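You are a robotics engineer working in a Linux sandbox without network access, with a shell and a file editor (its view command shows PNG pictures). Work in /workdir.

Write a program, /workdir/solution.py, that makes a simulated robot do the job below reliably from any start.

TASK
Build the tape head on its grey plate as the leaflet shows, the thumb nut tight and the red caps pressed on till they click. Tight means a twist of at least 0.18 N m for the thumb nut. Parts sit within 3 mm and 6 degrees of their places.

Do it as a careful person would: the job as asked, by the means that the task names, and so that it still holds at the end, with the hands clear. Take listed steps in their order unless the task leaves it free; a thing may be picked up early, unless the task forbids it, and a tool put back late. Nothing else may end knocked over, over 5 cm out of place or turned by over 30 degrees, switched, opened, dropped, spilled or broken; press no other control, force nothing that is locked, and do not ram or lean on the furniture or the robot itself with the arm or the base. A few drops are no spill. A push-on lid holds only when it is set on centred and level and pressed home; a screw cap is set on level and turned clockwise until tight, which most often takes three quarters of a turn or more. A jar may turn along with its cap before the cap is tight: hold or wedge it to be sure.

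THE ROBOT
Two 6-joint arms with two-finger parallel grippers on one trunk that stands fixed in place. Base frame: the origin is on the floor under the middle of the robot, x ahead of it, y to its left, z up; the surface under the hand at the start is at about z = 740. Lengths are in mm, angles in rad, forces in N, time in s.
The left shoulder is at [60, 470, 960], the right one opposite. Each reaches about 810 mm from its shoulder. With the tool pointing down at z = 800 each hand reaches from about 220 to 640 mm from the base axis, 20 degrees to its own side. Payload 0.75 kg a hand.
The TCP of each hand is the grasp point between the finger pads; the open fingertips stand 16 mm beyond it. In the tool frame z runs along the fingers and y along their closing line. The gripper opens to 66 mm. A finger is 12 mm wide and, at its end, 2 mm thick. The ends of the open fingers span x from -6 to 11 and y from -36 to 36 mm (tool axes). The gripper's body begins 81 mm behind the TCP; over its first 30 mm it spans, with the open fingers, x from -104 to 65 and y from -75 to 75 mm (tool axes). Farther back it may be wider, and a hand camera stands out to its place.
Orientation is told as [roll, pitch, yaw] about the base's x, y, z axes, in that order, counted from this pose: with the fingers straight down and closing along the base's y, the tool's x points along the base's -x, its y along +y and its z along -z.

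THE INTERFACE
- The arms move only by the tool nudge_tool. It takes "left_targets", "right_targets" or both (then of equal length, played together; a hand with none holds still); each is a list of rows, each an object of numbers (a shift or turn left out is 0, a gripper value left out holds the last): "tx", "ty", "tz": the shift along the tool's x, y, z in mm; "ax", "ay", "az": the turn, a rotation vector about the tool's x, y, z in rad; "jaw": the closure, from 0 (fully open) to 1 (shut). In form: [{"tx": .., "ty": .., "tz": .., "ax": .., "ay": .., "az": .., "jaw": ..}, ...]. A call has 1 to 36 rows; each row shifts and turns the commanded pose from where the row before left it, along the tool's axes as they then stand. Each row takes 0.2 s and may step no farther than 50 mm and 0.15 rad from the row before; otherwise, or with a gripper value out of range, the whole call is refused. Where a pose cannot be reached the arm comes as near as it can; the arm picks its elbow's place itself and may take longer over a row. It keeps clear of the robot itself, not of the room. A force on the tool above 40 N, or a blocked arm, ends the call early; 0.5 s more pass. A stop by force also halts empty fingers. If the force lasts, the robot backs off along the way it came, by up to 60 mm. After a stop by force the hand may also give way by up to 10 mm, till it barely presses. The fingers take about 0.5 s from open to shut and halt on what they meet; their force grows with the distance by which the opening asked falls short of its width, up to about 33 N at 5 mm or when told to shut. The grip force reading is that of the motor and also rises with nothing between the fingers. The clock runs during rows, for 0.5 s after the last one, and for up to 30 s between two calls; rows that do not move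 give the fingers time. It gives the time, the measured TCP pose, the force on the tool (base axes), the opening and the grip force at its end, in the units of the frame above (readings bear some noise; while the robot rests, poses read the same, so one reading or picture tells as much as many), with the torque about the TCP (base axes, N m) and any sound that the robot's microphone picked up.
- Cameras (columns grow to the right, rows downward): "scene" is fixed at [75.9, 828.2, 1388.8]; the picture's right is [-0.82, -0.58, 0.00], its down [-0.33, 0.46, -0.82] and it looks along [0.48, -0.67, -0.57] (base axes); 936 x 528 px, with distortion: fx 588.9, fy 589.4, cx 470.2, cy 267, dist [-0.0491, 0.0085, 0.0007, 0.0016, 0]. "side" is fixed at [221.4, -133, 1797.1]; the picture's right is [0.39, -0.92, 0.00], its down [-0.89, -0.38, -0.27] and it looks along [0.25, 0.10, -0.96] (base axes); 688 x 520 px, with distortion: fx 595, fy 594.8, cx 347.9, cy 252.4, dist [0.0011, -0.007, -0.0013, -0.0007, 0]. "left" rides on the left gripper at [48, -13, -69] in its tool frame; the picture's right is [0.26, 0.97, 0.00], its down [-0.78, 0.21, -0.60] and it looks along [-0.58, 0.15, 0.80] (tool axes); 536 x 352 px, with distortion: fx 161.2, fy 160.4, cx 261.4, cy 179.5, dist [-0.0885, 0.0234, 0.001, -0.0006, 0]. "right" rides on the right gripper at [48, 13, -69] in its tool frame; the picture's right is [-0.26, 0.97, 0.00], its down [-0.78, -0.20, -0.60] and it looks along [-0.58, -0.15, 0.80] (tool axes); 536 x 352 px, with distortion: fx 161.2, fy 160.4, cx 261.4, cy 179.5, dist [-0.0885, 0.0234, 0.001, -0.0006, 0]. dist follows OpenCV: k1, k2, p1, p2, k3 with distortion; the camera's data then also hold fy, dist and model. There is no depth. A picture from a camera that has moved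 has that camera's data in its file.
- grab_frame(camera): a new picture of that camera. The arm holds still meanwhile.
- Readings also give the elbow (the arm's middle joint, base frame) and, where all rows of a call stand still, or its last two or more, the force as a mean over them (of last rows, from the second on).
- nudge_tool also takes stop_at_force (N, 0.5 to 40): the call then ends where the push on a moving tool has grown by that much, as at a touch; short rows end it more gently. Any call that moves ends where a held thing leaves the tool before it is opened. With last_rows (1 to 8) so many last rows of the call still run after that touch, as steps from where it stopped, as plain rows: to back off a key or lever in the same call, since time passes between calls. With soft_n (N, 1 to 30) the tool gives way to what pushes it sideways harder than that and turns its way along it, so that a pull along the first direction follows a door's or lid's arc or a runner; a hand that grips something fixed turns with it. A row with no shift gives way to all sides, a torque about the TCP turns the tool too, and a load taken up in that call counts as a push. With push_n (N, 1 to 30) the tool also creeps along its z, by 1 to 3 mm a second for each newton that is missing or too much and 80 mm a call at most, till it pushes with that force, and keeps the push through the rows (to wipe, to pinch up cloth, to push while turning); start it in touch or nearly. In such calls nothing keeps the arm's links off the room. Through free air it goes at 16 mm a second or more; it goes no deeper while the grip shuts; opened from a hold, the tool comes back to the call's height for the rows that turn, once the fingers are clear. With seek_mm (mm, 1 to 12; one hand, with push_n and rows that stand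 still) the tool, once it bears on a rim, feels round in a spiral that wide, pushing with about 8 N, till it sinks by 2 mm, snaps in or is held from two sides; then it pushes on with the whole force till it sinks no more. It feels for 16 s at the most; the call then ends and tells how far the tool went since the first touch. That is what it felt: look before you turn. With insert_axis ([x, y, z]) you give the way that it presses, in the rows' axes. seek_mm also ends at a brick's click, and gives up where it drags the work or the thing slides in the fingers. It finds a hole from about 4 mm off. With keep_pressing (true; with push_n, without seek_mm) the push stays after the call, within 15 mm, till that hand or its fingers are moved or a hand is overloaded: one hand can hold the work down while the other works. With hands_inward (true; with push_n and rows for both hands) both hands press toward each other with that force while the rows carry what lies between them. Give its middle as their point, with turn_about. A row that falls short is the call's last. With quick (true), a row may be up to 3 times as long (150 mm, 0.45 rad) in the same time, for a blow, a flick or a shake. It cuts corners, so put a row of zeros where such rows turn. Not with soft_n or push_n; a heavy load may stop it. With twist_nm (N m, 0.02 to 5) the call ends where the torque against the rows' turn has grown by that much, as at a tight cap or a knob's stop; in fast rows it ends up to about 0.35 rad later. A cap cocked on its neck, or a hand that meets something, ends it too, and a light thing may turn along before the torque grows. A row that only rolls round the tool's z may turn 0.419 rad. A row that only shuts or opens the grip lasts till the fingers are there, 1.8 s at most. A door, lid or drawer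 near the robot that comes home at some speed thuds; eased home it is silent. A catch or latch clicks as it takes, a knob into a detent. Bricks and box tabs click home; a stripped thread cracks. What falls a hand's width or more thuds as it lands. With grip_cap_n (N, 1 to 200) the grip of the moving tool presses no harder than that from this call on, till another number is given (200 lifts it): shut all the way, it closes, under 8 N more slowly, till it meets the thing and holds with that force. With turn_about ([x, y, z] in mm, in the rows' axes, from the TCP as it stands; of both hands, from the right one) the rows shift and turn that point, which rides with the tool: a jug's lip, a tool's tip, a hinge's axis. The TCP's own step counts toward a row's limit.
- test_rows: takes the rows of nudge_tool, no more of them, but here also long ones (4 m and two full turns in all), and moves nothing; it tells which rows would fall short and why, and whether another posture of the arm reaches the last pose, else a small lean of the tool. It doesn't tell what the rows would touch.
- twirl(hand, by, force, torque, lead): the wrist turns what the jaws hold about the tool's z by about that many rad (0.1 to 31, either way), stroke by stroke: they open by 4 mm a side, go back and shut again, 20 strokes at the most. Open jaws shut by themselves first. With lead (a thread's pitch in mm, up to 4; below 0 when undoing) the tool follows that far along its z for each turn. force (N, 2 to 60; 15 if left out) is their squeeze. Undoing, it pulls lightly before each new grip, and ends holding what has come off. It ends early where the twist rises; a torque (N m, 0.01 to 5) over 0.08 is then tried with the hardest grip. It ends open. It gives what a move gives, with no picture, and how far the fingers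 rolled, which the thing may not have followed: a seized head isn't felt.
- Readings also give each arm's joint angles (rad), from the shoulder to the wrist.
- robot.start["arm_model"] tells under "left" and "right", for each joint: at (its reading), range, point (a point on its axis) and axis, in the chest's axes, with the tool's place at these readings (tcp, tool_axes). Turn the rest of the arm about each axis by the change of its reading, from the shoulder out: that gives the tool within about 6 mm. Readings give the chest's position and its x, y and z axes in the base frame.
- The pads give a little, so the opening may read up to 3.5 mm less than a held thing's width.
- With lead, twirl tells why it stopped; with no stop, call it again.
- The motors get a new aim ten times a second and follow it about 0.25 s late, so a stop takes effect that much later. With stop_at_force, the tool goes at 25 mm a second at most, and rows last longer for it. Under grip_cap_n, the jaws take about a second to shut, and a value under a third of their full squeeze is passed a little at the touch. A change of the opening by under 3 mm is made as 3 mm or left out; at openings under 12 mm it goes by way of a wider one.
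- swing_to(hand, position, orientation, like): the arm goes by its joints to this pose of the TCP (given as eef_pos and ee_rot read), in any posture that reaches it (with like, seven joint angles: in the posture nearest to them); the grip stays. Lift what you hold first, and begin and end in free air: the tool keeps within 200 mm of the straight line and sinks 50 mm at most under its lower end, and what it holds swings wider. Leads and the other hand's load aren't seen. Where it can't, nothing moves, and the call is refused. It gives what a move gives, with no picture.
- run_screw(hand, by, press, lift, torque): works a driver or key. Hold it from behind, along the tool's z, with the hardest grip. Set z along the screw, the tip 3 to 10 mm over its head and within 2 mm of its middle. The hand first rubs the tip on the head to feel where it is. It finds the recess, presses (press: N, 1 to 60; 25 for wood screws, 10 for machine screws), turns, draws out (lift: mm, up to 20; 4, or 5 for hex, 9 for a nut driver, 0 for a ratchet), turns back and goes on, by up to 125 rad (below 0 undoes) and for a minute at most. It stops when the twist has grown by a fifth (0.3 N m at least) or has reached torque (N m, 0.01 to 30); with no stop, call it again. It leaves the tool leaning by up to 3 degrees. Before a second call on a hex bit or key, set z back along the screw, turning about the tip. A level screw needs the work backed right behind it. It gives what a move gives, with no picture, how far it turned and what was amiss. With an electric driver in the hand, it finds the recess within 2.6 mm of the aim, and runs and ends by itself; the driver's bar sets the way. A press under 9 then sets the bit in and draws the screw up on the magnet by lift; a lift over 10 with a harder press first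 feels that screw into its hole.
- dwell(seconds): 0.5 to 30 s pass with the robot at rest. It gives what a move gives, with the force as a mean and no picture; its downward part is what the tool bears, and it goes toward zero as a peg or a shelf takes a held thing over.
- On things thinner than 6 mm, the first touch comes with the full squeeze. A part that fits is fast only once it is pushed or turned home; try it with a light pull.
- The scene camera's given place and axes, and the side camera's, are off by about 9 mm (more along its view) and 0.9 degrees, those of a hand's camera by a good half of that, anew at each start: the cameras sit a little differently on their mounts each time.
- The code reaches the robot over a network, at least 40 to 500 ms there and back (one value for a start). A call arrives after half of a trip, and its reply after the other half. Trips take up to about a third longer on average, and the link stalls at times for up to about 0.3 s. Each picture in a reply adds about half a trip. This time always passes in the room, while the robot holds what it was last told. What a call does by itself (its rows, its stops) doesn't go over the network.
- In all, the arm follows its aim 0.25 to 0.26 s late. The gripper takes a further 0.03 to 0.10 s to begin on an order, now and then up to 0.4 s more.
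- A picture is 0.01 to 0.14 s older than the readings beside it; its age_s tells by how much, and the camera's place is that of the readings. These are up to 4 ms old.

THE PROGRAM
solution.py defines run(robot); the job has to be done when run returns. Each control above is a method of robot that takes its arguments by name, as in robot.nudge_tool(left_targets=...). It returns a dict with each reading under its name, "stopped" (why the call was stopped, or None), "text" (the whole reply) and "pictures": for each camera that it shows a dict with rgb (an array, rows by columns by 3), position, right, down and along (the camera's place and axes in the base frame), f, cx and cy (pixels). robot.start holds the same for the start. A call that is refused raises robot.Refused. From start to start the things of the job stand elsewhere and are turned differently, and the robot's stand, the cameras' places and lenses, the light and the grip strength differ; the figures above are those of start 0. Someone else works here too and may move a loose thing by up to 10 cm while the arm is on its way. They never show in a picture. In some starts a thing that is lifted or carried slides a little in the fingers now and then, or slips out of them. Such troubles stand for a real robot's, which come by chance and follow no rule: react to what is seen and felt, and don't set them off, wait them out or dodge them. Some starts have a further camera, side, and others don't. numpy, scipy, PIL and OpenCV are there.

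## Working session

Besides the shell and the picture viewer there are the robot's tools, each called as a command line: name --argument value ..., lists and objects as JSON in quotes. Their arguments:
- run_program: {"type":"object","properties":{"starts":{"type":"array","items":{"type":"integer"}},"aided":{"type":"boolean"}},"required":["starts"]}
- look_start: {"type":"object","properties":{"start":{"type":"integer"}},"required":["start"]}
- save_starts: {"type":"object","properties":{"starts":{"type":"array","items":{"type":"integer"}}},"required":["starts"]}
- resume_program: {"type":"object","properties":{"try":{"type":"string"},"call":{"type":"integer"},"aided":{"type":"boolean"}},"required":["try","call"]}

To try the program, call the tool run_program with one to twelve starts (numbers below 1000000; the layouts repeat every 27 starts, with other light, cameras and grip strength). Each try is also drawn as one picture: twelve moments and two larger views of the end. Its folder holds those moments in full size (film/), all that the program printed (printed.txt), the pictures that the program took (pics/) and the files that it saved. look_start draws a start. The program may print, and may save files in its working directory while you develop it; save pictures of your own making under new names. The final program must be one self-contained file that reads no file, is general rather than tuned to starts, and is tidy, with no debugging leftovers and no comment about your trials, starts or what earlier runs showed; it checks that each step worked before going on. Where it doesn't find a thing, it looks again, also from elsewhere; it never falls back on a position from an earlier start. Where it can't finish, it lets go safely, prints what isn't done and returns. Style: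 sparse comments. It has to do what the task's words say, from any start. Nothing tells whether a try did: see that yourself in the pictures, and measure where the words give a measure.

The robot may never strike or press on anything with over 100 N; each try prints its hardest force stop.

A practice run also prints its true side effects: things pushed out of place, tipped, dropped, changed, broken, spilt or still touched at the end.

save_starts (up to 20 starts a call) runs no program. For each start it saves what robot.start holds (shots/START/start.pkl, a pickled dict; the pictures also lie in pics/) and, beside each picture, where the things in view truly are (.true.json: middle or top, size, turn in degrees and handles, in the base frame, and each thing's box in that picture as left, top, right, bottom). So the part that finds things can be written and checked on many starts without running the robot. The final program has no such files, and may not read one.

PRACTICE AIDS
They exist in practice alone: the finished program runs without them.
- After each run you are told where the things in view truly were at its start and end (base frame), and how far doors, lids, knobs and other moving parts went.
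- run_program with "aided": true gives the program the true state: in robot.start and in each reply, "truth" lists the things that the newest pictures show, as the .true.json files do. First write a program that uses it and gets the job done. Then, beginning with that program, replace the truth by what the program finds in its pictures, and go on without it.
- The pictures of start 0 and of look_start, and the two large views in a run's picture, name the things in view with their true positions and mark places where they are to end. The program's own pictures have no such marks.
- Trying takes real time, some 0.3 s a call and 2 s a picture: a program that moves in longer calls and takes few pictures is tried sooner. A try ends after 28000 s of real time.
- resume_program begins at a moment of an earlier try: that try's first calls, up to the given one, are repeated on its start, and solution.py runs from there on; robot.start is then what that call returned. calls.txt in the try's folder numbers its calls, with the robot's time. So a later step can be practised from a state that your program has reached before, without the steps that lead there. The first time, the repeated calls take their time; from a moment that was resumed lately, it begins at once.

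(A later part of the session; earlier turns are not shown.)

```bash
cd /workdir && cat src/j_job.py
```

```text
# ---------------------------------------------------------------- getting about and looking

class Retry(Exception):
    """A step went wrong in a way that a new attempt may mend."""


# From the plate's middle: the arm's side, the tool's place, its heading and its lean.
LOOKOUTS = ((1, (-90, 290, 170), 0, 0), (1, (50, 345, 130), 0, 0.35), (-1, (-80, -160, 200), 0.3, 0),
            (-1, (-90, -340, 150), 0.2, 0), (-1, (40, -345, 130), 0.2, 0.35), (1, (-110, 0, 150), -0.2, 0))


class Station:
    """The two arms and what they know of the bench."""

    def __init__(self, robot):
        self.robot, self.world = robot, World()
        self.arms = [Arm(robot, self.world, name) for name in ('left', 'right')]
        self.mishaps = Retry, Stopped, robot.Refused
        self.active = self.plate = self.leaflet = self.front = self.area = self.grasp = self.finder = self.lost_at = None

    def loose(self, kind=None):
        return [body for body in self.world.bodies if body.kind in PARTS and not body.parent and kind in (None, body.kind)]

    def missing(self):
        return [kind for kind, count in PARTS.items() if sum(body.kind is kind for body in self.world.bodies) < count]

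    def home(self, arm):
        return stance((270, 400 * arm.side, 230), 0, 0)

    def use(self, arm):
        """Only one arm is over the work at a time."""
        if self.active not in (None, arm):
            self.travel(self.active, self.home(self.active))
            if arm:
                arm.take(self.active.reply)
        self.active = arm

    def travel(self, arm, goal):
        load = (arm.held.kind, inv(arm.pose) @ self.world.pose(arm.held)) if arm.held else None
        route = Room(self.world, arm, arm.opening, load).route(arm.q, arm.joints_for(goal))
        if route is None:
            raise Retry('there is no clear way')
        arm.follow(route)

    def forget(self, part):
        self.lost_at = self.world.pose(part)[:2, 3]
        print('FORGET', part.kind.name, self.lost_at)  #D
        self.world.remove(part)

    def look(self, arm, survey=False):
        """Brings the world up to date with a new picture, and returns how each body matches it."""
        world, view = self.world, arm.view()
        if arm.held:
            self.watch_load(arm, view)
        tracks = world.learn(view, arm, world.bodies)
        for part, track in tracks.items():
            part.belief = min(part.belief + track.verdict(), 2)
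            if part in self.loose() and (part.belief < 0 or track.vacant > 0.7 and track.size > 10):
                self.forget(part)
        self.finder = Finder(world, arm, view)
        if survey:
            self.finder.align(self.leaflet)
        self.finder.parts(PARTS if survey else self.missing(), self.area)
        return tracks

    def watch_load(self, arm, view):
        """A part has slid in the fingers if its edges fit much better when it is free to."""
        world, part, slack = self.world, arm.held, self.grasp.slack(4, 0.1, 4, 3, 100)
        cover = world.cover.copy()
        cover[part.slots, part.slots] += slack ** 2
        fits = [world.fit(view, arm, [part], option)[2].get(part) for option in (None, cover)]
        print('   load', [track and (int(track.good.sum()), round(track.match, 2)) for track in fits])  #D
        if all(fits) and fits[1].good.sum() > 1.25 * fits[0].good.sum() + 4:
            print('SLID')  #D
            world.loosen(part.slots, slack)

    def find_plate(self):
        """Finds the bench's front edge, the plate, and the leaflet that stands against the wall."""
        world, (left, right) = self.world, self.arms
        for arm in self.arms:
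            world.learn(View(self.robot.start['pictures'][arm.name]), arm, [arm.jaws])
        right.swing(right.joints_for(self.home(right)))
        left.swing(left.joints_for(stance((280, 130, 220), 0, 0)))
        self.active = left
        for ahead, y in itertools.product((110, 70), (130, 0, 260)):
            self.front = self.front or Finder(world, left, left.view()).front_edge()
            self.travel(left, stance((self.front + ahead if self.front else 280, y, 220), 0, 0))
            finder = Finder(world, left, left.view())
            world.learn(finder.view, left, world.bodies)
            self.plate = self.plate or self.front and finder.plate(self.front)
            self.leaflet = self.plate and finder.leaflet(self.plate)
            if self.leaflet:
                x, y = (world.pose(self.leaflet) @ shift(155))[:2, 3]
                world.add(WALL, shift(x, y), (12, 1, 0.5, 0.05, 0.05, 15))
                self.front = finder.front_edge() or self.front
                y = world.pose(self.plate)[Y, 3]
                self.area = grid((self.front, x), (y - 490, y + 490), 3).reshape(-1, 3)
                return finder.parts(PARTS, self.area)
        raise Retry('the plate and its leaflet were not found')

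    def search(self, wanted, least=0):
        """Goes round the lookouts, and then round them a little aside, till nothing is wanted."""
        middle, lookouts = self.world.pose(self.plate)[:3, 3], LOOKOUTS
        if not least and self.lost_at is not None:
            lookouts = sorted(LOOKOUTS, key=lambda lookout: norm((middle + lookout[1])[:2] + (50, 0) - self.lost_at))
        rounds = itertools.product(((0, 0, 0), (45, 60, -20), (-30, -70, -30)), lookouts)
        for count, (aside, (side, place, heading, lean)) in enumerate(rounds):
            if count >= least and not wanted():
                return
            arm = self.arms[side < 0]
            self.use(arm)
            if arm.opening < 60:
                arm.grip(66)
            try:
                self.travel(arm, stance(middle + place + np.multiply(aside, (1, side, 1)), heading, lean))
            except Retry:
                continue
            self.look(arm, survey=True)


# ---------------------------------------------------------------- the job

class Job(Station):
    def __init__(self, robot):
        super().__init__(robot)
        self.sites = leaflet_steps()

    def place_of(self, site, height=None):
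        pose = self.world.pose(self.plate) @ shift(*site.at, site.seat if height is None else height)
        return pose @ turn(Z, np.pi / 2) if site.kind is WIPER else pose

    def tool_for(self, arm, place, heading):
        """The tool's pose that stands the held part upright at place."""
        return shift(*place[:3, 3]) @ turn(Z, heading) @ inv(self.world.pose(arm.held)) @ arm.pose

    def look(self, arm, survey=False):
        """A part that went missing may also have come to rest on the pin that it was meant for."""
        tracks, site = super().look(arm, survey), next((site for site in self.sites if not site.done), None)
        if site and not site.part and site.kind in self.missing():
            part = self.finder.on_pin(site.kind, self.place_of(site), np.arange(0, site.entry - site.seat + 2, 2))
            print('ONPIN', part and self.world.pose(part)[:3, 3])  #D
            if part and self.world.pose(part)[Z, 3] < max(site.seat + 2.5, site.stop + 2.5 if site.kind in (NUT, CAP) else 0):
                self.world.put(part, self.world.pose(part), (0.3, 0.3, 1, 3, 3, 0.05), self.plate)
                site.part = part
        return tracks

    # ---- planning

    def rate(self, options, place, rises, ignore):
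        rooms = {}
        for grasp in options:
            key = grasp.arm, grasp.opening
            rooms[key] = rooms.get(key) or Room(self.world, *key, ignore=ignore)
            cost, heading = grasp.best_heading(rooms[key], place, rises)
            if heading is not None:
                yield grasp, (cost, heading)

    def free_spots(self, part, arms, count):
        """Places on the bench with room for a part, as near to the arms as may be."""
        plate, radius = self.world.pose(self.plate)[:2, 3], part.kind.radius
        cloud = Room(self.world, self.arms[0], 66, ignore=[part]).cloud
        cloud, edge = cloud[cloud[:, Z] < 60, :2], self.front + min(radius + 14, 32)
        spots = grid((edge, plate[X] + 60), (-240, 400), 10).reshape(-1, 3)[:, :2]
        room = np.array([norm(cloud - spot).min() for spot in spots]) - radius
        reach = np.max([norm(spots - arm.shoulder[:2, 3]) - 30 * (arm.side < 0) for arm in arms], 0)
        cost = np.maximum(reach, 520) + 2 * np.maximum(0, 35 - room) + 2 * np.maximum(0, self.front + radius + 35 - spots[:, X])
        chosen = []
        for k in np.argsort(cost + 0.2 * norm(spots - self.world.pose(part)[:2, 3])):
            if room[k] > 6 and reach[k] < 760 and len(chosen) < count and all(norm(spots[k] - other) > 30 for other in chosen):
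                chosen.append(spots[k])
        turns = np.arange(4 if part.kind is WIPER else 1) * np.pi / 4
        return [shift(*spot) @ turn(Z, facing) for spot in chosen for facing in turns]

    def plan(self, part, site):
        """Cost, grasp and heading to pick a part up, and where to bring it: to its site or to a spot on the way."""
        kind, here = part.kind, self.world.pose(part)
        lift = site.entry - site.seat
        options = grasps(self.arms, kind)
        picks = dict(self.rate(options, here, (0, 45), [part]))
        fitting = [grasp for grasp in options if kind is not NUT or grasp.lean == 0]
        ends = dict(self.rate(fitting, self.place_of(site), (10 * (kind is ROLL), lift / 2 + 5, lift + 20),
                              [part] + [s.part for s in self.sites if kind is ROLL]))
        plans = [(picks[grasp][0] + ends[grasp][0], grasp, picks[grasp][1], None, ends[grasp][1])
                 for grasp in picks if grasp in ends]
        if min([plan[0] for plan in plans], default=np.inf) > 3:
            for place in self.free_spots(part, {grasp.arm for grasp in (*picks, *ends)} or self.arms, 8):
                there = dict(self.rate({*picks, *ends}, place, (0, 45), [part]))
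                onward = min([there[grasp][0] + ends[grasp][0] for grasp in ends if grasp in there], default=np.inf)
                plans += [(picks[grasp][0] + there[grasp][0] + onward + 1.5, grasp, picks[grasp][1], place, there[grasp][1])
                          for grasp in picks if grasp in there and np.isfinite(onward)]
        return min(plans, key=lambda plan: plan[0], default=(np.inf,))

    # ---- handling

    def pick(self, part, grasp, heading):
        arm, world = grasp.arm, self.world
        self.use(arm)

        def goal(rise):
            place = world.pose(part)
            facing = heading
            if part.kind is WIPER:
                facing += wrap(np.arctan2(place[1, 0], place[0, 0]) - heading, np.pi / 2)
            return shift(z=rise) @ grasp.at(place, facing)

        def sight(doubt, least):
            world.loosen(part.slots, (doubt, doubt, 0, 0, 0, 20 * doubt * (part.kind is WIPER)))
            track = self.look(arm).get(part)
            if part in world.bodies and track and track.match < least:
                self.forget(part)
            if part not in world.bodies:
                raise Retry('it is not where it was')

        self.travel(arm, goal(45))
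        arm.grip(grasp.opening)
        sight(3, 0.3)
        for rise in (20, 8):
            arm.slide(goal(rise))
        sight(0.3, 0.3)
        arm.slide(goal(3))
        arm.settle(goal(0), 0.7)
        arm.grip(0)
        if not -5 < arm.opening - grasp.width < 2.5:
            arm.grip(grasp.opening)
            self.forget(part)
            raise Retry('the fingers did not close on it')
        hold = inv(arm.pose) @ shift(*world.pose(part)[:3, 3]) @ turn(Z, heading_of(arm.pose))
        hold[Y, 3] = inv(grasp.tool)[Y, 3]
        world.put(part, arm.pose @ hold @ turn(Z, -grasp.across * np.pi / 2), grasp.slack(1.5, 0.2, 0.5, 4, 15), arm)
        arm.held, self.grasp = part, grasp
        arm.slide(shift(z=20) @ arm.pose, step=6)
        self.look(arm)

    def holds(self, arm):
        return arm.held is not None and arm.opening > self.grasp.width - 7

    def release(self, arm, pose, sigmas, parent, rise):
        part, arm.held = arm.held, None
        self.world.put(part, pose, sigmas, parent)
        arm.grip(self.grasp.opening)
        arm.slide(shift(z=rise) @ arm.pose, step=8)
        return self.look(arm).get(part)

    def set_down(self, arm, place, heading):
        world, part = self.world, arm.held
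        heading -= self.grasp.across * np.pi / 2
        self.travel(arm, shift(z=20) @ self.tool_for(arm, place, heading))
        self.look(arm)
        for rise in (8, 3, 0, -1):
            arm.slide(shift(z=rise) @ self.tool_for(arm, place, heading), learn=rise > 0)
        self.release(arm, shift(*world.pose(part)[:2, 3]) @ turn(Z, heading),
                     (2, 2, 0.02, 0.05, 0.05, 30 if part.kind is WIPER else 0.05), None, 45)

    def insert(self, arm, site, heading):
        world, kind, part = self.world, site.kind, arm.held
        heading -= self.grasp.across * np.pi / 2

        def over(height):
            facing = heading
            if kind is WIPER:
                facing += wrap(heading_of(self.place_of(site)) - heading, np.pi)
            return self.tool_for(arm, self.place_of(site, height), facing)

        self.travel(arm, over(site.entry + 20))
        self.look(arm)
        arm.heard = ''
        for _ in range(4):
            for rise in (12, 7, 4):
                arm.slide(over(site.entry + rise), step=3)
            self.look(arm)
            arm.settle(over(site.entry + 2))
            print('aligned', world.pose(part)[:3, 3] - self.place_of(site, site.entry + 2)[:3, 3])  #D
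            foot = self.lower(arm, site, over)
            if foot < min(site.stop + 6, site.entry - 2.5):
                break
            print('BLOCKED')  #D
        if foot > site.entry - 2.5:
            raise Retry('it does not go on')
        if kind is CAP:
            site.fast = self.press(arm)
        if kind is NUT:
            arm.follow([arm.q], push=4, learn=False)
            arm.roll(2.3 - arm.q[5], 0.2)
        site.part = part
        track = self.release(arm, self.place_of(site, foot if kind is NUT else None), (0.2, 0.2, 1.5, 3, 3, 0.05),
                             self.plate, site.entry - site.stop + 20)
        print('seated', world.state[part.slots], track and '%.0f %.2f' % (track.size, track.match))  #D
        if track and track.size > 10 and track.match < 0.3 or world.pose(part)[Z, 3] > site.seat + 3 + 7 * (kind is NUT):
            site.part = None
            self.forget(part)
            raise Retry('it is not seen in its place')

    def lower(self, arm, site, over):
        """Feeds the held part down its pin, circling a little where it lags. Tells how low its foot got."""
        def foot():
            return self.world.pose(arm.held)[Z, 3]

        heights = site.entry - np.array([1, 4, 8, 13, 19, 26, 34, 43, 53, 63, 73])
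        for height in [*heights[heights > site.stop + 2], site.stop, site.stop - 1.5]:
            arm.slide(over(height), step=3, learn=False)
            print(height, np.r_[self.world.pose(arm.held)[:3, 3] - self.place_of(site, height)[:3, 3]], arm.force)  #D
            if foot() > max(height, site.stop) + 2.8:
                middle = over(foot() - 1.5)
                arm.follow([arm.joints_for(shift(*1.5 * point) @ middle) for point in [*circle(8), np.zeros(3)]], learn=False)
                arm.slide(over(max(height, foot() - 6)), step=3, learn=False)
                print('WIGGLE')  #D
                print(height, np.r_[self.world.pose(arm.held)[:3, 3] - self.place_of(site, height)[:3, 3]], arm.force)  #D
                if foot() > max(height, site.stop, middle[Z, 3] - over(0)[Z, 3] - 4) + 3:
                    break
        return foot()

    def press(self, arm):
        """Pushes down harder and harder till a click is heard, and then once more."""
        for push in (6, 11, 16, 21, 26):
            clicked = arm.heard_click()
            arm.follow([arm.joints_for(shift(z=-1) @ arm.pose)], push=push, learn=False)
            print('press', push, arm.pose[:3, 3], arm.force)  #D
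            if clicked or arm.force[Z] > 28:
                break
        arm.follow([arm.q], learn=False)
        return arm.heard_click()

    def reach_for(self, site):
        """Brings the handiest arm over a part that is on its pin, and returns that arm."""
        options = dict(self.rate(grasps(self.arms, site.kind, site.kind is NUT), self.world.pose(site.part), (5, 45), [site.part]))
        if not options:
            raise Retry('it is out of reach')
        grasp = min(options, key=lambda option: options[option][0])
        self.use(grasp.arm)
        self.travel(grasp.arm, shift(z=25) @ grasp.at(self.world.pose(site.part), options[grasp][1]))
        return grasp.arm

    def press_on(self, site):
        """Presses a cap that has not clicked yet with the tips of the shut fingers."""
        arm = self.reach_for(site)
        self.look(arm)
        arm.grip(0)
        for rise in (8, 4, 2, 0):
            top = carry(self.world.pose(site.part), np.array([0, 0, CAP.height + rise]))
            arm.slide(shift(*top - carry(arm.pose, FINGERTIP)) @ arm.pose, step=3, learn=rise > 2)
        arm.heard = ''
        site.fast = self.press(arm)
        arm.slide(shift(z=25) @ arm.pose, step=8)
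        arm.grip(40)
        if not site.fast:
            raise Retry('it does not click')

    def screw_down(self, site):
        """Runs the nut down in strokes, then turns it slowly till the twist reads high enough."""
        arm, nut, idle = self.reach_for(site), site.part, []
        for _ in range(14):
            self.regrip(arm, nut, -2.3)
            try:
                arm.roll(4.6, 0.2, twist_nm=0.18)
                idle.append(arm.twist())
                print('stroke', arm.twist(), arm.pose[:3, 3] - self.world.pose(nut)[:3, 3], arm.opening, arm.force)  #D
                continue
            except Stopped:
                self.regrip(arm, nut, min(arm.q[5], 0.8))
            twists, best = [], 0
            while len(twists) < 6 or len(twists) < 14 and 0.07 < best < 0.26:
                arm.roll(0.06)
                twists.append(arm.twist() - np.clip(np.median([*idle, 0.07]), 0.04, 0.1))
                best = max(best, sum(twists[-3:]) / 3)
                print('check %.2f %.2f' % (twists[-1], best), arm.opening)  #D
            site.fast = best > 0.2 and self.world.pose(nut)[Z, 3] < site.seat + 2
            if site.fast:
                break
        arm.grip(NUT.width + 16)
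        arm.slide(shift(z=30) @ arm.pose, step=8)
        if not site.fast:
            raise Retry('it does not get tight')

    def regrip(self, arm, nut, twist):
        arm.grip(NUT.width + 16)
        arm.roll(twist - arm.q[5])
        self.world.loosen(nut.slots, (0, 0, 1, 0, 0, 0))
        self.look(arm)
        goal = stance(self.world.pose(nut)[:3, 3] + (0, 0, 15), heading_of(arm.pose), 0)
        arm.slide(goal)
        arm.settle(goal, 0.6)
        print('regrip', arm.pose[:3, 3] - goal[:3, 3], self.world.pose(nut)[Z, 3])  #D
        arm.grip(0)

    def fetch(self, site):
        """Brings a part to its site, or a stage nearer to it."""
        self.search(lambda: not site.part and not self.loose(site.kind))
        if site.part:
            return
        plans = [(self.plan(part, site), part) for part in self.loose(site.kind)]
        plans = [pair for pair in plans if np.isfinite(pair[0][0])]
        if not plans:
            raise Retry('there is none within reach')
        (cost, grasp, heading, spot, last_heading), part = min(plans, key=lambda pair: pair[0][0] - 4 * min(pair[1].belief, 1))
        print('PLAN', site.kind.name, '%.1f' % cost, grasp.arm.name, grasp.lean, grasp.across, heading, None if spot is None else spot[:2, 3], last_heading)  #D
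        self.pick(part, grasp, heading)
        if spot is None:
            self.insert(grasp.arm, site, last_heading)
        else:
            self.set_down(grasp.arm, spot, last_heading)

    def recover(self):
        """Frees the hand after a mishap. What it still holds is set down on the bench."""
        arm = self.active
        if arm.held and not self.holds(arm):
            self.forget(arm.held)
            arm.held = None
        if not arm.held and arm.opening < 10:
            arm.grip(30)
        if arm.pose[Z, 3] < 130:
            arm.slide(shift(z=min(80, 150 - arm.pose[Z, 3])) @ arm.pose, step=8)
        self.look(arm)
        if arm.held:
            spots = [(*rating, place) for place in self.free_spots(arm.held, [arm], 12)
                     for _, rating in self.rate([self.grasp], place, (0, 45), ())]
            if not spots:
                raise Retry('there is no room to set it down')
            _, heading, place = min(spots, key=lambda spot: spot[0])
            self.set_down(arm, place, heading)

    def fill(self, site):
        trouble = None
        for _ in range(12):
            try:
                if trouble:
                    self.recover()
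                trouble = None
                step = self.fetch if not site.part else self.screw_down if site.kind is NUT else self.press_on
                step(site)
            except self.mishaps as error:
                print('TROUBLE', repr(error))  #D
                trouble = error
            if site.done:
                return
        raise Retry(f'{site.kind.name}: {trouble}')

    def leave(self):
        """Lets go, takes the hands clear and tells what is not done."""
        for step in (self.recover, lambda: self.use(None)):
            try:
                if self.active and self.plate and (self.active.held or step != self.recover):
                    step()
            except self.mishaps as trouble:
                print('Could not clear the hand:', trouble)
        undone = [site.kind.name for site in self.sites if not site.done]
        print('Not done: ' + ', '.join(undone) if undone else 'The tape head is built.')
```

```bash
cd /workdir && cat src/c_view.py src/d_world.py
```

```text
# ---------------------------------------------------------------- pictures

class View:
    """One picture of a hand camera, with its colours sorted into tints."""

    def __init__(self, picture):
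        self.lens = [picture[key] for key in ('f', 'fy', 'cx', 'cy')] + list(picture['dist'][:4])
        self.rgb = cv2.GaussianBlur(np.asarray(picture['rgb'], np.float32), (0, 0), 0.6)
        self.rows, self.columns = self.rgb.shape[:2]
        some = self.rgb[::3, ::3].reshape(-1, 3)
        most, least = some.max(1), some.min(1)
        neutral = some[(most > 70) & (most < 245) & (least > 0.7 * most)]
        cast = np.median(neutral / neutral.mean(1, keepdims=True), 0) if len(neutral) > 200 else 1
        hue, saturation, value = cv2.split(cv2.cvtColor(self.rgb / np.float32(cast), cv2.COLOR_RGB2HSV))
        green = (hue > 130) & (hue < 195)
        bench = green & (saturation > 0.4) & (value > 40)
        value = value / (np.percentile(value[bench], 60) if bench.sum() > 500 else 125)
        colour, warm = (saturation - 0.3) * value, (hue + 30) % 360 - 30
        bench = green & (colour > 0.07)
        dull = ~bench & (colour < 0.1)
        yellow = (warm > 30) & (warm < 110) & (saturation > 0.1) & (value > 0.45)
        masks = {'bench': bench, 'grey': dull, 'dark': dull & (value < 0.85), 'pale': dull & (value > 0.55),
                 'red': (warm < 12) & (saturation > 0.3) & (value > 0.3),
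                 'brown': (warm > 5) & (warm < 50) & (saturation > 0.2) & (value > 0.2),
                 'blue': (hue > 200) & (hue < 250) & (saturation > 0.4) & (value > 0.4),
                 'brass': yellow | (self.rgb[..., :2].min(2) > 240), 'felt': yellow | dull & (value < 0.5), 'finger': dull & (value < 0.6)}
        self.tints = {name: cv2.GaussianBlur(mask.astype(np.float32), (0, 0), 0.7) for name, mask in masks.items()}

    def pixels(self, points):
        fx, fy, cx, cy, k1, k2, p1, p2 = self.lens
        depth = np.maximum(points[..., Z], 1e-3)
        x, y = np.clip(points[..., X] / depth, -5, 5), np.clip(points[..., Y] / depth, -5, 5)
        r2 = x * x + y * y
        k = 1 + k1 * r2 + k2 * r2 * r2
        return np.stack([fx * (x * k + 2 * p1 * x * y + p2 * (r2 + 2 * x * x)) + cx,
                         fy * (y * k + p1 * (r2 + 2 * y * y) + 2 * p2 * x * y) + cy], -1)

    def shows(self, pixels):
        u, v = pixels[..., 0], pixels[..., 1]
        return (u > 5) & (u < self.columns - 6) & (v > 5) & (v < self.rows - 6)

    @staticmethod
    def sample(image, pixels, method=cv2.INTER_LINEAR):
        return cv2.remap(image, pixels.astype(np.float32), None, method, borderMode=cv2.BORDER_REPLICATE)

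    def across(self, image, pixels, normals, reach):
        """Profiles of the image across an edge, from inside to outside in half pixels."""
        steps = np.arange(-int(2 * reach), int(2 * reach) + 1) / 2
        middle = pixels[:, None] + steps[:, None] * normals[:, None]
        beside = (normals[:, ::-1] * (1, -1))[:, None]
        return steps, sum(self.sample(image, middle + k * beside, cv2.INTER_CUBIC) for k in (-1, 0, 1)) / 3


def peak(steps, strength, reach):
    """The place and height of the best peak within reach in each profile."""
    off, before, after = steps / reach[:, None], np.roll(strength, 1, 1), np.roll(strength, -1, 1)
    heights = strength * ((strength >= before) & (strength >= after) & (np.abs(off) <= 1))
    best = np.arange(len(strength)), np.argmax(heights * np.exp(-0.5 * off ** 2), 1)
    between = 0.5 * (before - after)[best] / np.minimum((before - 2 * strength + after)[best], -1e-6)
    return steps[best[1]] + np.clip(between, -1, 1) / 2, heights[best]


class Track:
    """The edges of one body in one view, and how they pull on its pose before the camera."""

    def __init__(self, view, body, slope):
        self.view, self.body, self.slope = view, body, slope
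        self.count, self.match, self.size, self.vacant, self.chosen_at = 0, 0.0, 0.0, 0.0, np.inf

    def select(self, pose, blinds, framed=True):
        """Picks the edge points in sight; blinds are (pose, solids, margin) of what may hide them."""
        solids, eye = self.body.kind.solids, inv(pose)[:3, 3]
        edges = [np.broadcast_arrays(*edge) for solid in solids for edge in solid.outline(eye)]
        points, tangents, outward = (np.vstack(part) for part in zip(*edges))
        if not self.body.parent:
            points[:, Z] = np.maximum(points[:, Z], MAT)
        seen = carry(pose, points)
        keep = np.nonzero(self.view.shows(self.view.pixels(seen)) & (seen[:, Z] > 20) | (not framed))[0]
        for solid in solids:
            keep = keep[~solid.hides(points[keep], eye, -0.15)]
        for other, hiders, margin in blinds:
            back = inv(other)
            for solid in hiders:
                keep = keep[~solid.hides(carry(back, seen[keep]), back[:3, 3], margin)]
        self.points, self.tangents, self.outward = points[keep], tangents[keep], outward[keep]
        beyond = self.points + 0.8 * self.outward
        self.rim = ~np.any([solid.hides(2 * beyond - eye, eye, -0.15) for solid in solids], 0)
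        self.count, self.chosen_at = len(keep), pose[:3, 3]

    def verdict(self):
        """How much this view speaks for the body being there, from -1 to 1."""
        return (2 * self.match - 1) * min(1, self.size / (12 + self.body.kind.radius))

    def project(self, pose):
        seen = carry(pose, self.points)
        pixels = self.view.pixels(seen)
        rates = np.stack([self.view.pixels(seen + step) - pixels for step in np.eye(3) * 0.01], 2) * 100
        along, out = (np.einsum('nij,nj->ni', rates, v @ pose[:3, :3].T) for v in (self.tangents, self.outward))
        normals = along[:, ::-1] * (1, -1) / (norm(along)[:, None] + 1e-9)
        normals *= np.where(np.sum(normals * out, 1) < 0, -1, 1)[:, None]
        pull = np.einsum('nij,ni->nj', rates, normals)
        return pixels, normals, np.hstack([pull, np.cross(seen, pull) / 1000]), np.minimum(norm(along), 1.2)

    def measure(self, pose, doubt, widest, narrowing):
        """Normal equations for a change of pose. Far edges are sought by tint, near ones by contrast."""
        view, tint = self.view, self.body.kind.tint
        pixels, normals, rows, spacing = self.project(pose)
        spread = np.sqrt(np.maximum(np.sum(rows @ doubt * rows, 1), 0))
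        reach = np.maximum(np.minimum(2.5 * spread + 1.5, widest) * narrowing, 1.5)
        steps, mask = view.across(view.tints[tint], pixels, normals, reach.max() + 2.5)
        miss, height = peak(steps, -np.gradient(mask, axis=1), reach)
        trust = (self.rim & (height > 0.07)) * 1.0
        near = np.nonzero(reach < 3)[0]
        if len(near):
            steps, colours = view.across(view.rgb, pixels[near], normals[near], 5)
            slope = 2 * np.gradient(colours, axis=1)
            on_bench, green = peak(steps, slope @ ((0, 1, -1) if tint == 'blue' else (-1, 1, 0)), reach[near])
            anywhere, contrast = peak(steps, norm(slope), reach[near])
            outside = view.sample(view.tints['bench'], (pixels[near] + (on_bench[:, None] + 2) * normals[near])[None])[0]
            clear = self.rim[near] & (outside > 0.5) & (green > 8)
            miss[near] = np.where(clear, on_bench, anywhere)
            trust[near] = np.where(clear, 1, 0.6 * (contrast > 10))
        scale = np.maximum(0.35, reach / 4)
        weight = trust * spacing / 4 / (scale ** 2 + miss ** 2)
        self.pixels, self.good = pixels, (trust > 0) & (np.abs(miss) < 0.8)
        within = np.array([pixels - depth * normals for depth in (1.5, 3)])
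        inside, empty = view.sample(view.tints[tint], within).max(0) > 0.4, view.sample(view.tints['bench'], within).min(0) > 0.5
        self.size = max(spacing[self.rim].sum(), 1e-6)
        self.match, self.vacant = (np.sum(flags * self.rim * spacing) / self.size for flags in (self.good & inside, empty))
        return rows.T @ (weight[:, None] * rows), rows.T @ (weight * miss)


# ---------------------------------------------------------------- where things are

STANDING = np.array([1, 1, 0.02, 0.05, 0.05, 0.05])


class Body:
    """A thing that stands on the bench, or rides on a parent: the plate or an arm."""

    def __init__(self, kind, slots, parent=None):
        self.kind, self.slots, self.parent, self.base, self.belief = kind, slots, parent, np.eye(4), 0.0

    def pose_at(self, state):
        pose = self.base @ change(state[self.slots])
        return self.parent.pose_at(state) @ pose if self.parent else pose

    def all_slots(self):
        return np.r_[self.slots, self.parent.slots] if self.parent else self.slots


class World:
    """One Kalman filter over the errors of both arms and the poses of all bodies."""

    def __init__(self):
        self.state, self.cover, self.bodies = np.zeros(0), np.zeros((0, 0)), []
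        self.unused = []

    def new_slots(self, sigmas):
        slots = len(self.state) + np.arange(len(sigmas))
        self.state, self.cover = np.pad(self.state, (0, len(sigmas))), np.pad(self.cover, (0, len(sigmas)))
        self.loosen(slots, sigmas)
        return slots

    def loosen(self, slots, sigmas, keep=1.0):
        self.state[slots] *= keep
        self.cover[slots] *= keep
        self.cover[:, slots] *= keep
        self.cover[slots, slots] += np.square(sigmas)

    def pose(self, thing):
        return thing.pose_at(self.state)

    def put(self, body, pose, sigmas, parent=None):
        body.parent, body.base = parent, inv(self.pose(parent)) @ pose if parent else pose
        self.loosen(body.slots, sigmas, keep=0.0)

    def add(self, kind, pose, sigmas):
        body = Body(kind, self.unused.pop() if self.unused else self.new_slots(np.zeros(6)))
        self.put(body, pose, sigmas)
        self.bodies.append(body)
        return body

    def remove(self, body):
        self.bodies.remove(body)
        self.unused.append(body.slots)

    def is_free(self, kind, pose):
        core = carry(pose, kind.skin * 0.7 + (0, 0, 3))
        return all(solid.gap(carry(inv(self.pose(body)), core)).min() > 0 for body in self.bodies for solid in body.kind.solids)

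    def blinds(self, arm, state, body=None):
        """What stands before or near a body as the camera sees it, in the camera's frame."""
        back = inv(arm.camera_at(state))
        out = [(back @ arm.pose_at(state), arm.wedges + arm.loops, 0.8)]
        aim = (back @ body.pose_at(state))[:3, 3] if body else None
        for other in self.bodies:
            pose = back @ other.pose_at(state)
            if body:
                spans = sum((b.kind.radius + b.kind.height) / norm(c) for b, c in ((body, aim), (other, pose[:3, 3])))
                if other is body or norm(aim / norm(aim) - pose[:3, 3] / norm(pose[:3, 3])) > spans:
                    continue
            out.append((pose, other.kind.solids, 0.8 if other.parent is arm else 0.4))
        return out

    def fit(self, view, arm, bodies, cover=None, widest=24):
        """The state, its covariance and the tracks that the view would give; nothing is kept."""
        cover = self.cover if cover is None else cover
        state, known = self.state.copy(), np.linalg.inv(cover)
        for _ in range(3):
            camera = arm.camera_at(state)
            own = slopes(arm.camera_at, state, arm.slots, camera)
            tracks = [Track(view, body, slopes(body.pose_at, state, body.all_slots(), camera) - own) for body in bodies]
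            for narrowing in (1, 0.75, 0.55, 0.4, 0.28, 0.2, 0.13, 0.09, 0.06, 0.06):
                back, weight, pull = inv(arm.camera_at(state)), known.copy(), known @ (self.state - state)
                for track in tracks:
                    pose = back @ track.body.pose_at(state)
                    if norm(pose[:3, 3] - track.chosen_at) > 3:
                        track.select(pose, self.blinds(arm, state, track.body) if track.body is not arm.jaws else [])
                    if track.count >= 6:
                        a, b = track.measure(pose, track.slope @ cover @ track.slope.T, widest, narrowing)
                        weight += track.slope.T @ a @ track.slope
                        pull += track.slope.T @ b
                state = state + np.linalg.solve(weight, pull)
            if norm(as_six(back @ camera)[3:]) < 10:
                break
        cover = np.linalg.inv(weight)
        return state, (cover + cover.T) / 2, {track.body: track for track in tracks if track.count >= 6}

    def accept(self, state, cover):
        """Large corrections are not quite linear, and so leave some doubt behind."""
        self.state, self.cover = state, cover + np.diag(0.08 * (state - self.state)) ** 2

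    def learn(self, view, arm, bodies):
        """Takes in a view, leaving out the bodies that don't match it, and returns the tracks."""
        state, cover, tracks = self.fit(view, arm, bodies)
        matching = [body for body, track in tracks.items() if track.match > 0.3]
        if any(track.good.sum() > 3 for body, track in tracks.items() if body not in matching):
            state, cover, again = self.fit(view, arm, matching)
            tracks.update(again)
        self.accept(state, cover)
        return tracks
```

```bash
cd /workdir && cat src/h_find.py
```

```text
# ---------------------------------------------------------------- finding things

def grid(xs, ys, step):
    x, y = np.meshgrid(np.arange(*xs, step), np.arange(*ys, step), indexing='ij')
    return np.stack([x, y, 0 * x], -1).astype(float)


class Finder:
    """Looks for things in one view by sliding their outlines over the bench."""

    def __init__(self, world, arm, view):
        self.world, self.arm, self.view = world, arm, view

    @property
    def back(self):
        return inv(self.arm.camera_at(self.world.state))

    def tint(self, name, points, back):
        seen = carry(back, points)
        pixels = self.view.pixels(seen)
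        shown = self.view.shows(pixels) & (seen[..., Z] > 20)
        u, v = np.moveaxis(np.rint(pixels * shown[..., None]).astype(int), -1, 0)
        return self.view.tints[name][v, u] * shown

    def in_sight(self, points, body=None):
        seen = carry(self.back, points)
        keep = np.nonzero(self.view.shows(self.view.pixels(seen)) & (seen[:, Z] > 20))[0]
        for pose, solids, margin in self.world.blinds(self.arm, self.world.state, body):
            back = inv(pose)
            for solid in solids:
                keep = keep[~solid.hides(carry(back, seen[keep]), back[:3, 3], margin)]
        return np.isin(np.arange(len(points)), keep)

    def probes(self, kind, pose, apart, back):
        """Points just inside and just outside a thing's outline, from its origin."""
        track, eye = Track(self.view, Body(kind, None), None), inv(back)[:3, 3]
        track.select(back @ pose, [], framed=False)
        points = carry(pose, track.points)
        rim = np.nonzero(track.rim & (points[:, Z] < 70))[0]
        rim = rim[::1 + len(rim) // 48]
        across = np.cross(track.tangents[rim] @ pose[:3, :3].T, points[rim] - eye)
        across *= np.sign(np.sum(across * (track.outward[rim] @ pose[:3, :3].T), 1))[:, None]
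        across *= apart / (norm(across)[:, None] + 1e-9)
        return points[rim] - across - pose[:3, 3], points[rim] + across - pose[:3, 3]

    def scan(self, kind, rests, spots, apart):
        """The best poses, with their scores, for a thing that rests in one of the ways at one of the spots."""
        back, found = self.back, []
        for rest in rests:
            marks = spots + carry(rest, kind.mark)
            likely = np.nonzero(self.tint(kind.tint, marks, back) > 0.4)
            places = spots[likely][self.in_sight(marks[likely])]
            cells = np.floor(places[:, :2] / (60 + kind.radius)) @ (1, 1000)
            for cell in np.unique(cells):
                group = places[cells == cell]
                inner, outer = self.probes(kind, shift(*group.mean(0)) @ rest, apart, back)
                if len(inner) < 6:
                    continue
                inner, outer = group[:, None] + inner, group[:, None] + outer
                edge = self.tint(kind.tint, inner, back) * (1 - self.tint(kind.tint, outer, back))
                scores = edge.mean(1)
                scores *= np.minimum(1, 3 * self.tint('bench', outer, back).mean(1) + (group[:, Z] > 0))
                found += [(scores[k], shift(*group[k]) @ rest) for k in np.nonzero(scores > 0.8 * max(0.3, scores.max()))[0]]
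        best = []
        for score, pose in sorted(found, key=lambda pair: -pair[0]):
            if len(best) < 4 and all(norm(pose[:3, 3] - other[:3, 3]) > kind.radius for _, other in best):
                best.append((score, pose))
        return best

    def confirm(self, kind, poses, sigmas, least, widest):
        """Fits the edges from each of the poses, and takes the thing into the world if they match."""
        world, best = self.world, None
        body = world.add(kind, poses[0], sigmas)
        for pose in poses:
            world.put(body, pose, sigmas)
            state, cover, tracks = world.fit(self.view, self.arm, [body], widest=widest)
            track = tracks.get(body)
            if track: print('   try', kind.name, pose[:3, 3], '%.0f %.2f %d' % (track.size, track.match, track.good.sum()))  #D
            if track and track.match > least and track.size > 8 and (not best or track.good.sum() > best[0]):
                best = track.good.sum(), track.verdict(), pose, state, cover
        if not best:
            return world.remove(body)
        _, body.belief, pose, state, cover = best
        world.put(body, pose, sigmas)
        world.accept(state, cover)
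        return body

    def front_edge(self):
        """Where the green of the bench begins, ahead of the robot."""
        y = self.arm.pose[Y, 3]
        spots = grid((150, 700), (y - 150, y + 150), 3)
        green = self.tint('bench', spots, self.back) > 0.6
        starts = spots[green.argmax(0), 0, X][green.sum(0) > 15]
        return np.median(starts) if len(starts) > 30 else None

    def plate(self, front):
        spots = grid((front + 100, front + 300), (-300, 500), 10)
        for score, pose in self.scan(PLATE, [turn(Z, k * np.pi / 24) for k in range(-12, 12)], spots, 9)[:1]:
            print('   plate', score)  #D
            return self.confirm(PLATE, [pose, pose @ turn(Z, np.pi)], (30, 30, 0.02, 0.05, 0.05, 100), 0.55, 14)

    def leaflet(self, plate):
        x, y = self.world.pose(plate)[:2, 3]
        spots = grid((x + 72, x + 160), (y - 60, y + 60), 5)
        for score, pose in self.scan(LEAFLET, [turn(Z, k * 0.03) for k in range(-5, 6)], spots, 6)[:1]:
            print('   leaflet', score)  #D
            return self.confirm(LEAFLET, [pose], (10, 5, 1, 3, 10, 40), 0.35, 6)

    def align(self, leaflet):
        """Slides the leaflet along its foot to where paper, and no bench, is seen."""
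        pose, along, offsets = self.world.pose(leaflet), np.arange(-330, 330, 3), np.arange(-90, 91, 3)
        foot = carry(pose, np.outer(along, (0, 1, 0)) + (7, 0, 4))
        paper = (self.tint('pale', foot, self.back) - self.tint('bench', foot, self.back)) * self.in_sight(foot, leaflet)
        scores = np.sign(210 - np.abs(along - offsets[:, None])) @ paper - np.abs(offsets) / 4
        if offsets[scores.argmax()]: print('   align', offsets[scores.argmax()])  #D
        if abs(offsets[scores.argmax()]) > 5:
            self.world.put(leaflet, pose @ shift(y=offsets[scores.argmax()]), (4, 5, 1, 3, 10, 20))

    def has_hole(self, kind, pose):
        """Whether the top is darker in its middle than around it."""
        top = np.vstack([circle(6) * 1.5, circle(12) * (kind.radius + kind.solids[0].bore) / 2]) + (0, 0, kind.height)
        light = self.view.sample(self.view.rgb, self.view.pixels(carry(self.back @ pose, top))[None])[0, :, :2].sum(1)
        return light[:6].min() < 0.8 * np.percentile(light[6:], 20)

    def on_pin(self, kind, seat, rises):
        """Adds a part that is at its seat, or higher up on its pin."""
        for score, pose in self.scan(kind, [shift(*-seat[:3, 3]) @ seat], seat[:3, 3] + np.outer(rises, (0, 0, 1)), 2.8)[:1]:
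            return self.confirm(kind, [pose], (0.5, 0.5, 2, 10, 10, 0.05), 0.55, 5)

    def parts(self, kinds, spots):
        """Adds the loose parts that stand at any of the spots. Tall ones go first, as they hide the others."""
        distance = norm(spots - inv(self.back)[:3, 3])
        for kind in sorted(kinds, key=lambda kind: -kind.height):
            rests = [turn(Z, k * np.pi / 10) for k in range(10 if kind is WIPER else 1)]
            for score, pose in self.scan(kind, rests, spots[distance < min(600, 38 * kind.radius)], 2.8):
                if score > 0.5 and self.in_sight(carry(pose, kind.mark[None])).all() and self.world.is_free(kind, pose):
                    print('   score %.2f' % score, end='')  #D
                    part = self.confirm(kind, [pose], (20, 20, 0.02, 0.05, 0.05, 200 if kind is WIPER else 0.05), 0.55, 5)
                    if part and kind in (NUT, SLEEVE) and not self.has_hole(kind, self.world.pose(part)):
                        print('   no hole')  #D
                        self.world.remove(part)
```

```bash
cd /workdir && cat dev/lib.py dev/ins.py dev/aims.py dev/sweep.py dev/expN3.py; ls runs; ls runs/*017* | head -30
```

```text
import glob,sys,os
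os.environ.setdefault('OPENBLAS_NUM_THREADS','1')
exec(compile(''.join(open(f).read() for f in sorted(glob.glob('/workdir/src/[a-y]_*.py'))+['/workdir/dev/harness.py']),'src','exec'))
import common as C
from logs import stream

class Refused(Exception): pass
class Dummy: Refused=Refused
def job(run,n): return load_job(f'/workdir/runs/{run}/job{n}.pkl',Dummy())[0]
import sys,re,numpy as np
for run in sys.argv[1:]:
    print('\n==',run,end='')
    for l in open(f'/workdir/runs/{run}/debug.txt'):
        w=l.split()
        if l.startswith('PLAN'): m=re.match(r'PLAN (\D+) [\d.]+ (\w+) ([\d.]+)',l); print('\n',m[1].split()[-1],m[2][0],m[3],end=' ')
        elif l.startswith('aligned'): print('A',end=' ')
        elif l.startswith(('BLOCKED','SLID','TROUBLE','WIGGLE')): print(w[0][:4],end=' ')
        elif 'heard' in l: print('<%s>'%w[-1],end=' ')
        elif l.startswith('seated'): print('=',l.split(']')[1].strip(),end=' ')
        else:
            m=re.match(r'([\d.]+) \[(.*?)\] \[(.*?)\]',l)
            if m:
                v=np.array(m[2].split(),float); f=np.array(m[3].split(),float)
                if abs(v[2])>2.5 or f[2]>9 or np.hypot(*v[:2])>2.5: print('%s:%.1f/%.0f'%(m[1].replace('.5','').replace('.0',''),np.hypot(*v[:2]),v[2])+('!%.0f'%f[2] if f[2]>7 else ''),end=' ')
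from lib import *
def told(r,h):
    t=shift(*r[h+'_eef_pos'])@shift(z=-BENCH); t[:3,:3]=Rotation.from_euler('xyz',r[h+'_ee_rot']).as_matrix()@DOWN[:3,:3]; return t
def aims(run):
    L=stream(f'/workdir/runs/{run}/log.pkl'); A={h:told(L[0][2],h) for h in('left','right')}
    for i,(n,k,r) in enumerate(L):
        if n=='swing_to':
            h=k['hand']; A[h]=told({h+'_eef_pos':k['position'],h+'_ee_rot':k['orientation']},h)
        elif n=='nudge_tool':
            h='left' if 'left_targets' in k else 'right'
            for row in k[h+'_targets']: A[h]=A[h]@change(np.array([row.get(x,0) for x in ROW_KEYS])*(1,1,1,1e3,1e3,1e3))
            if r['stopped']: A[h]=told(r,h)
        else: continue
        sh=inv(shift(60,470*(1 if h=='left' else -1),220))
        yield i,h,k,r,backward(sh@A[h]),backward(sh@told(r,h)),A[h],told(r,h)
if __name__=='__main__':
    a,b=int(sys.argv[2]),int(sys.argv[3])
    for i,h,k,r,qa,qm,A,T in aims(sys.argv[1]):
        if a<=i<=b: print(i,h[0],len(k.get(h+'_targets',[])),'at',T[:3,3].round(1),'aim-at',(A[:3,3]-T[:3,3]).round(0),'dq',((qa-qm+Arm.SAG*weight_levers(qm))*1000).round(0),'F',r[h+'_force'],'q',qm.round(2) if i in(a,b) else '', 'SHORT' if 'out of reach' in r['text'] else '')
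from lib import *
class Still(Dummy):
    def __init__(s,start): s.start=start
def layout(s):
    T=[t for k in (s,s+27) if k<40 for t in C.truth(k)]; out=[]
    for t in T:
        if not any(u['name']==t['name'] and norm(np.subtract(u['centre'],t['centre']))<9 for u in out): out.append(t)
    return out
def build(s,far=None):
    T=layout(s); J=Job(Still(C.start(s))); W=J.world
    for t in T:
        if t['name'] in NAMES:
            k=NAMES[t['name']]; yaw=np.radians(t['yaw']) if k is WIPER else 0
            b=W.add(k,shift(*t['centre'][:2])@turn(Z,yaw),np.full(6,.1))
            if k is PLATE: J.plate=b
    if not J.plate: return None
    c=W.pose(J.plate)[:3,3]; L=[t for t in T if t['name']=='leaflet' and 0<t['centre'][1]<250]
    t=L[0] if L else dict(centre=c+(160,0,0),yaw=-90)
    W.add(LEAFLET,shift(*t['centre'][:2])@turn(Z,np.radians(t['yaw']+90))@shift(-72.5),np.full(6,.1))
    W.add(WALL,shift(c[0]+248),np.full(6,.1)); J.front=c[0]-173
    return J
def go(J,a,goal,load=None,opening=66):
    q=a.joints_for(goal); r=Room(J.world,a,opening,load,ignore=[b for b in J.world.bodies if getattr(b,'gone',0)]).route(a.q,q); a.q=q
    return '-' if r is None else str(len(r))
def sweep(s):
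    J=build(s)
    if not J: print(s,'no plate'); return
    W=J.world; out=[]; act=None
    for a in J.arms: a.q=a.joints_for(J.home(a))
    for site in J.sites:
        for _ in range(3):
            plans=[(J.plan(p,site),p) for p in J.loose(site.kind)]
            if not plans: out.append(f'{site.kind.name} missing'); break
            pl,part=min(plans,key=lambda x:x[0][0])
            if not np.isfinite(pl[0]): out.append(f'!!{site.kind.name} NOPLAN {W.pose(part)[:2,3]}'); W.put(part,J.place_of(site),np.full(6,.1),J.plate); site.part=part; break
            cost,g,h,spot,h2=pl; a=g.arm; t=''
            if act not in(None,a): t+=go(J,act,J.home(act))+','
            act=a
            t+=go(J,a,shift(z=45)@g.at(W.pose(part),h),None,g.opening)
            a.q=a.joints_for(shift(z=20)@g.at(W.pose(part),h)); part.gone=1
            load=(part.kind,inv(g.tool))
            dest=J.place_of(site,site.entry) if spot is None else spot
            t+=','+go(J,a,shift(z=20)@g.at(dest,h2),load,g.width); part.gone=0
            if cost>3.2 or '-' in t: out.append(f'{"!!" if "-" in t else ""}{site.kind.name.split()[-1]}:{cost:.1f}{a.name[0]}{g.lean}{"R" if spot is not None else ""}[{t}]')
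            if spot is None: W.put(part,J.place_of(site),np.full(6,.1),J.plate); site.part=part; break
            W.put(part,spot,np.full(6,.1)); a.q=a.joints_for(shift(z=45)@g.at(dest,h2))
    print(s,W.pose(J.plate)[:2,3],' '.join(out),flush=True)
if __name__=='__main__':
    for s in eval(sys.argv[1]): sweep(s)
N0=246
def run(robot):
    r=Rec(robot); J,_=load_job('/workdir/runs/009_start1/job246.pkl',r); W=J.world; L,R=J.arms; spy(J,r)
    L.take(r.start); c=W.pose(J.plate)[:3,3]
    W.add(WALL,shift(c[0]+248),np.array([4,1,.5,.05,.05,10])); checkpoints(J,r)
    site=J.sites[5]; L.held=part=[b for b in W.bodies if b.kind is NUT][0]
    J.screw_down(L,site)
    J.release(L,Grasp(L,NUT,0,1),J.place_of(site),(0.2, 0.2, 2, 3, 3, 0.05), J.plate, rise=32); site.part=part
    for s in J.sites[6:]: J.fill(s)
    J.travel(J.active,J.home(J.active))
002_start1
004_start1
005_start1
005_start2
006_start1
006_start13
006_start8
007_start1
007_start2
007_start3
008_start1
008_start3
009_start1
009_start3
010_start1
011_start1
012_start1
013_start1
014_start0
014_start1
014_start11
014_start14
014_start17
014_start2
014_start20
014_start22
014_start24
014_start26
014_start5
014_start6
015_start0
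015_start11
015_start12
015_start2
015_start20
015_start22
015_start24
015_start26
015_start33
015_start41
015_start48
015_start5
016_start0
016_start20
016_start5
017_start0
017_start28
017_start29
017_start30
017_start31
017_start38
017_start60
017_start61
017_start64
017_start67
017_start73
017_start78
runs/017_start0:
calls.txt
debug.txt
film
film.png
job102.pkl
job135.pkl
job19.pkl
job192.pkl
job248.pkl
job64.pkl
log.pkl
o0000.jpg
o0005.jpg
o0007.jpg
o0009.jpg
o0012.jpg
o0014.jpg
o0016.jpg
o0019.jpg
o0022.jpg
o0025.jpg
o0032.jpg
o0034.jpg
o0038.jpg
o0064.jpg
o0067.jpg
o0070.jpg
o0075.jpg
o0077.jpg
```

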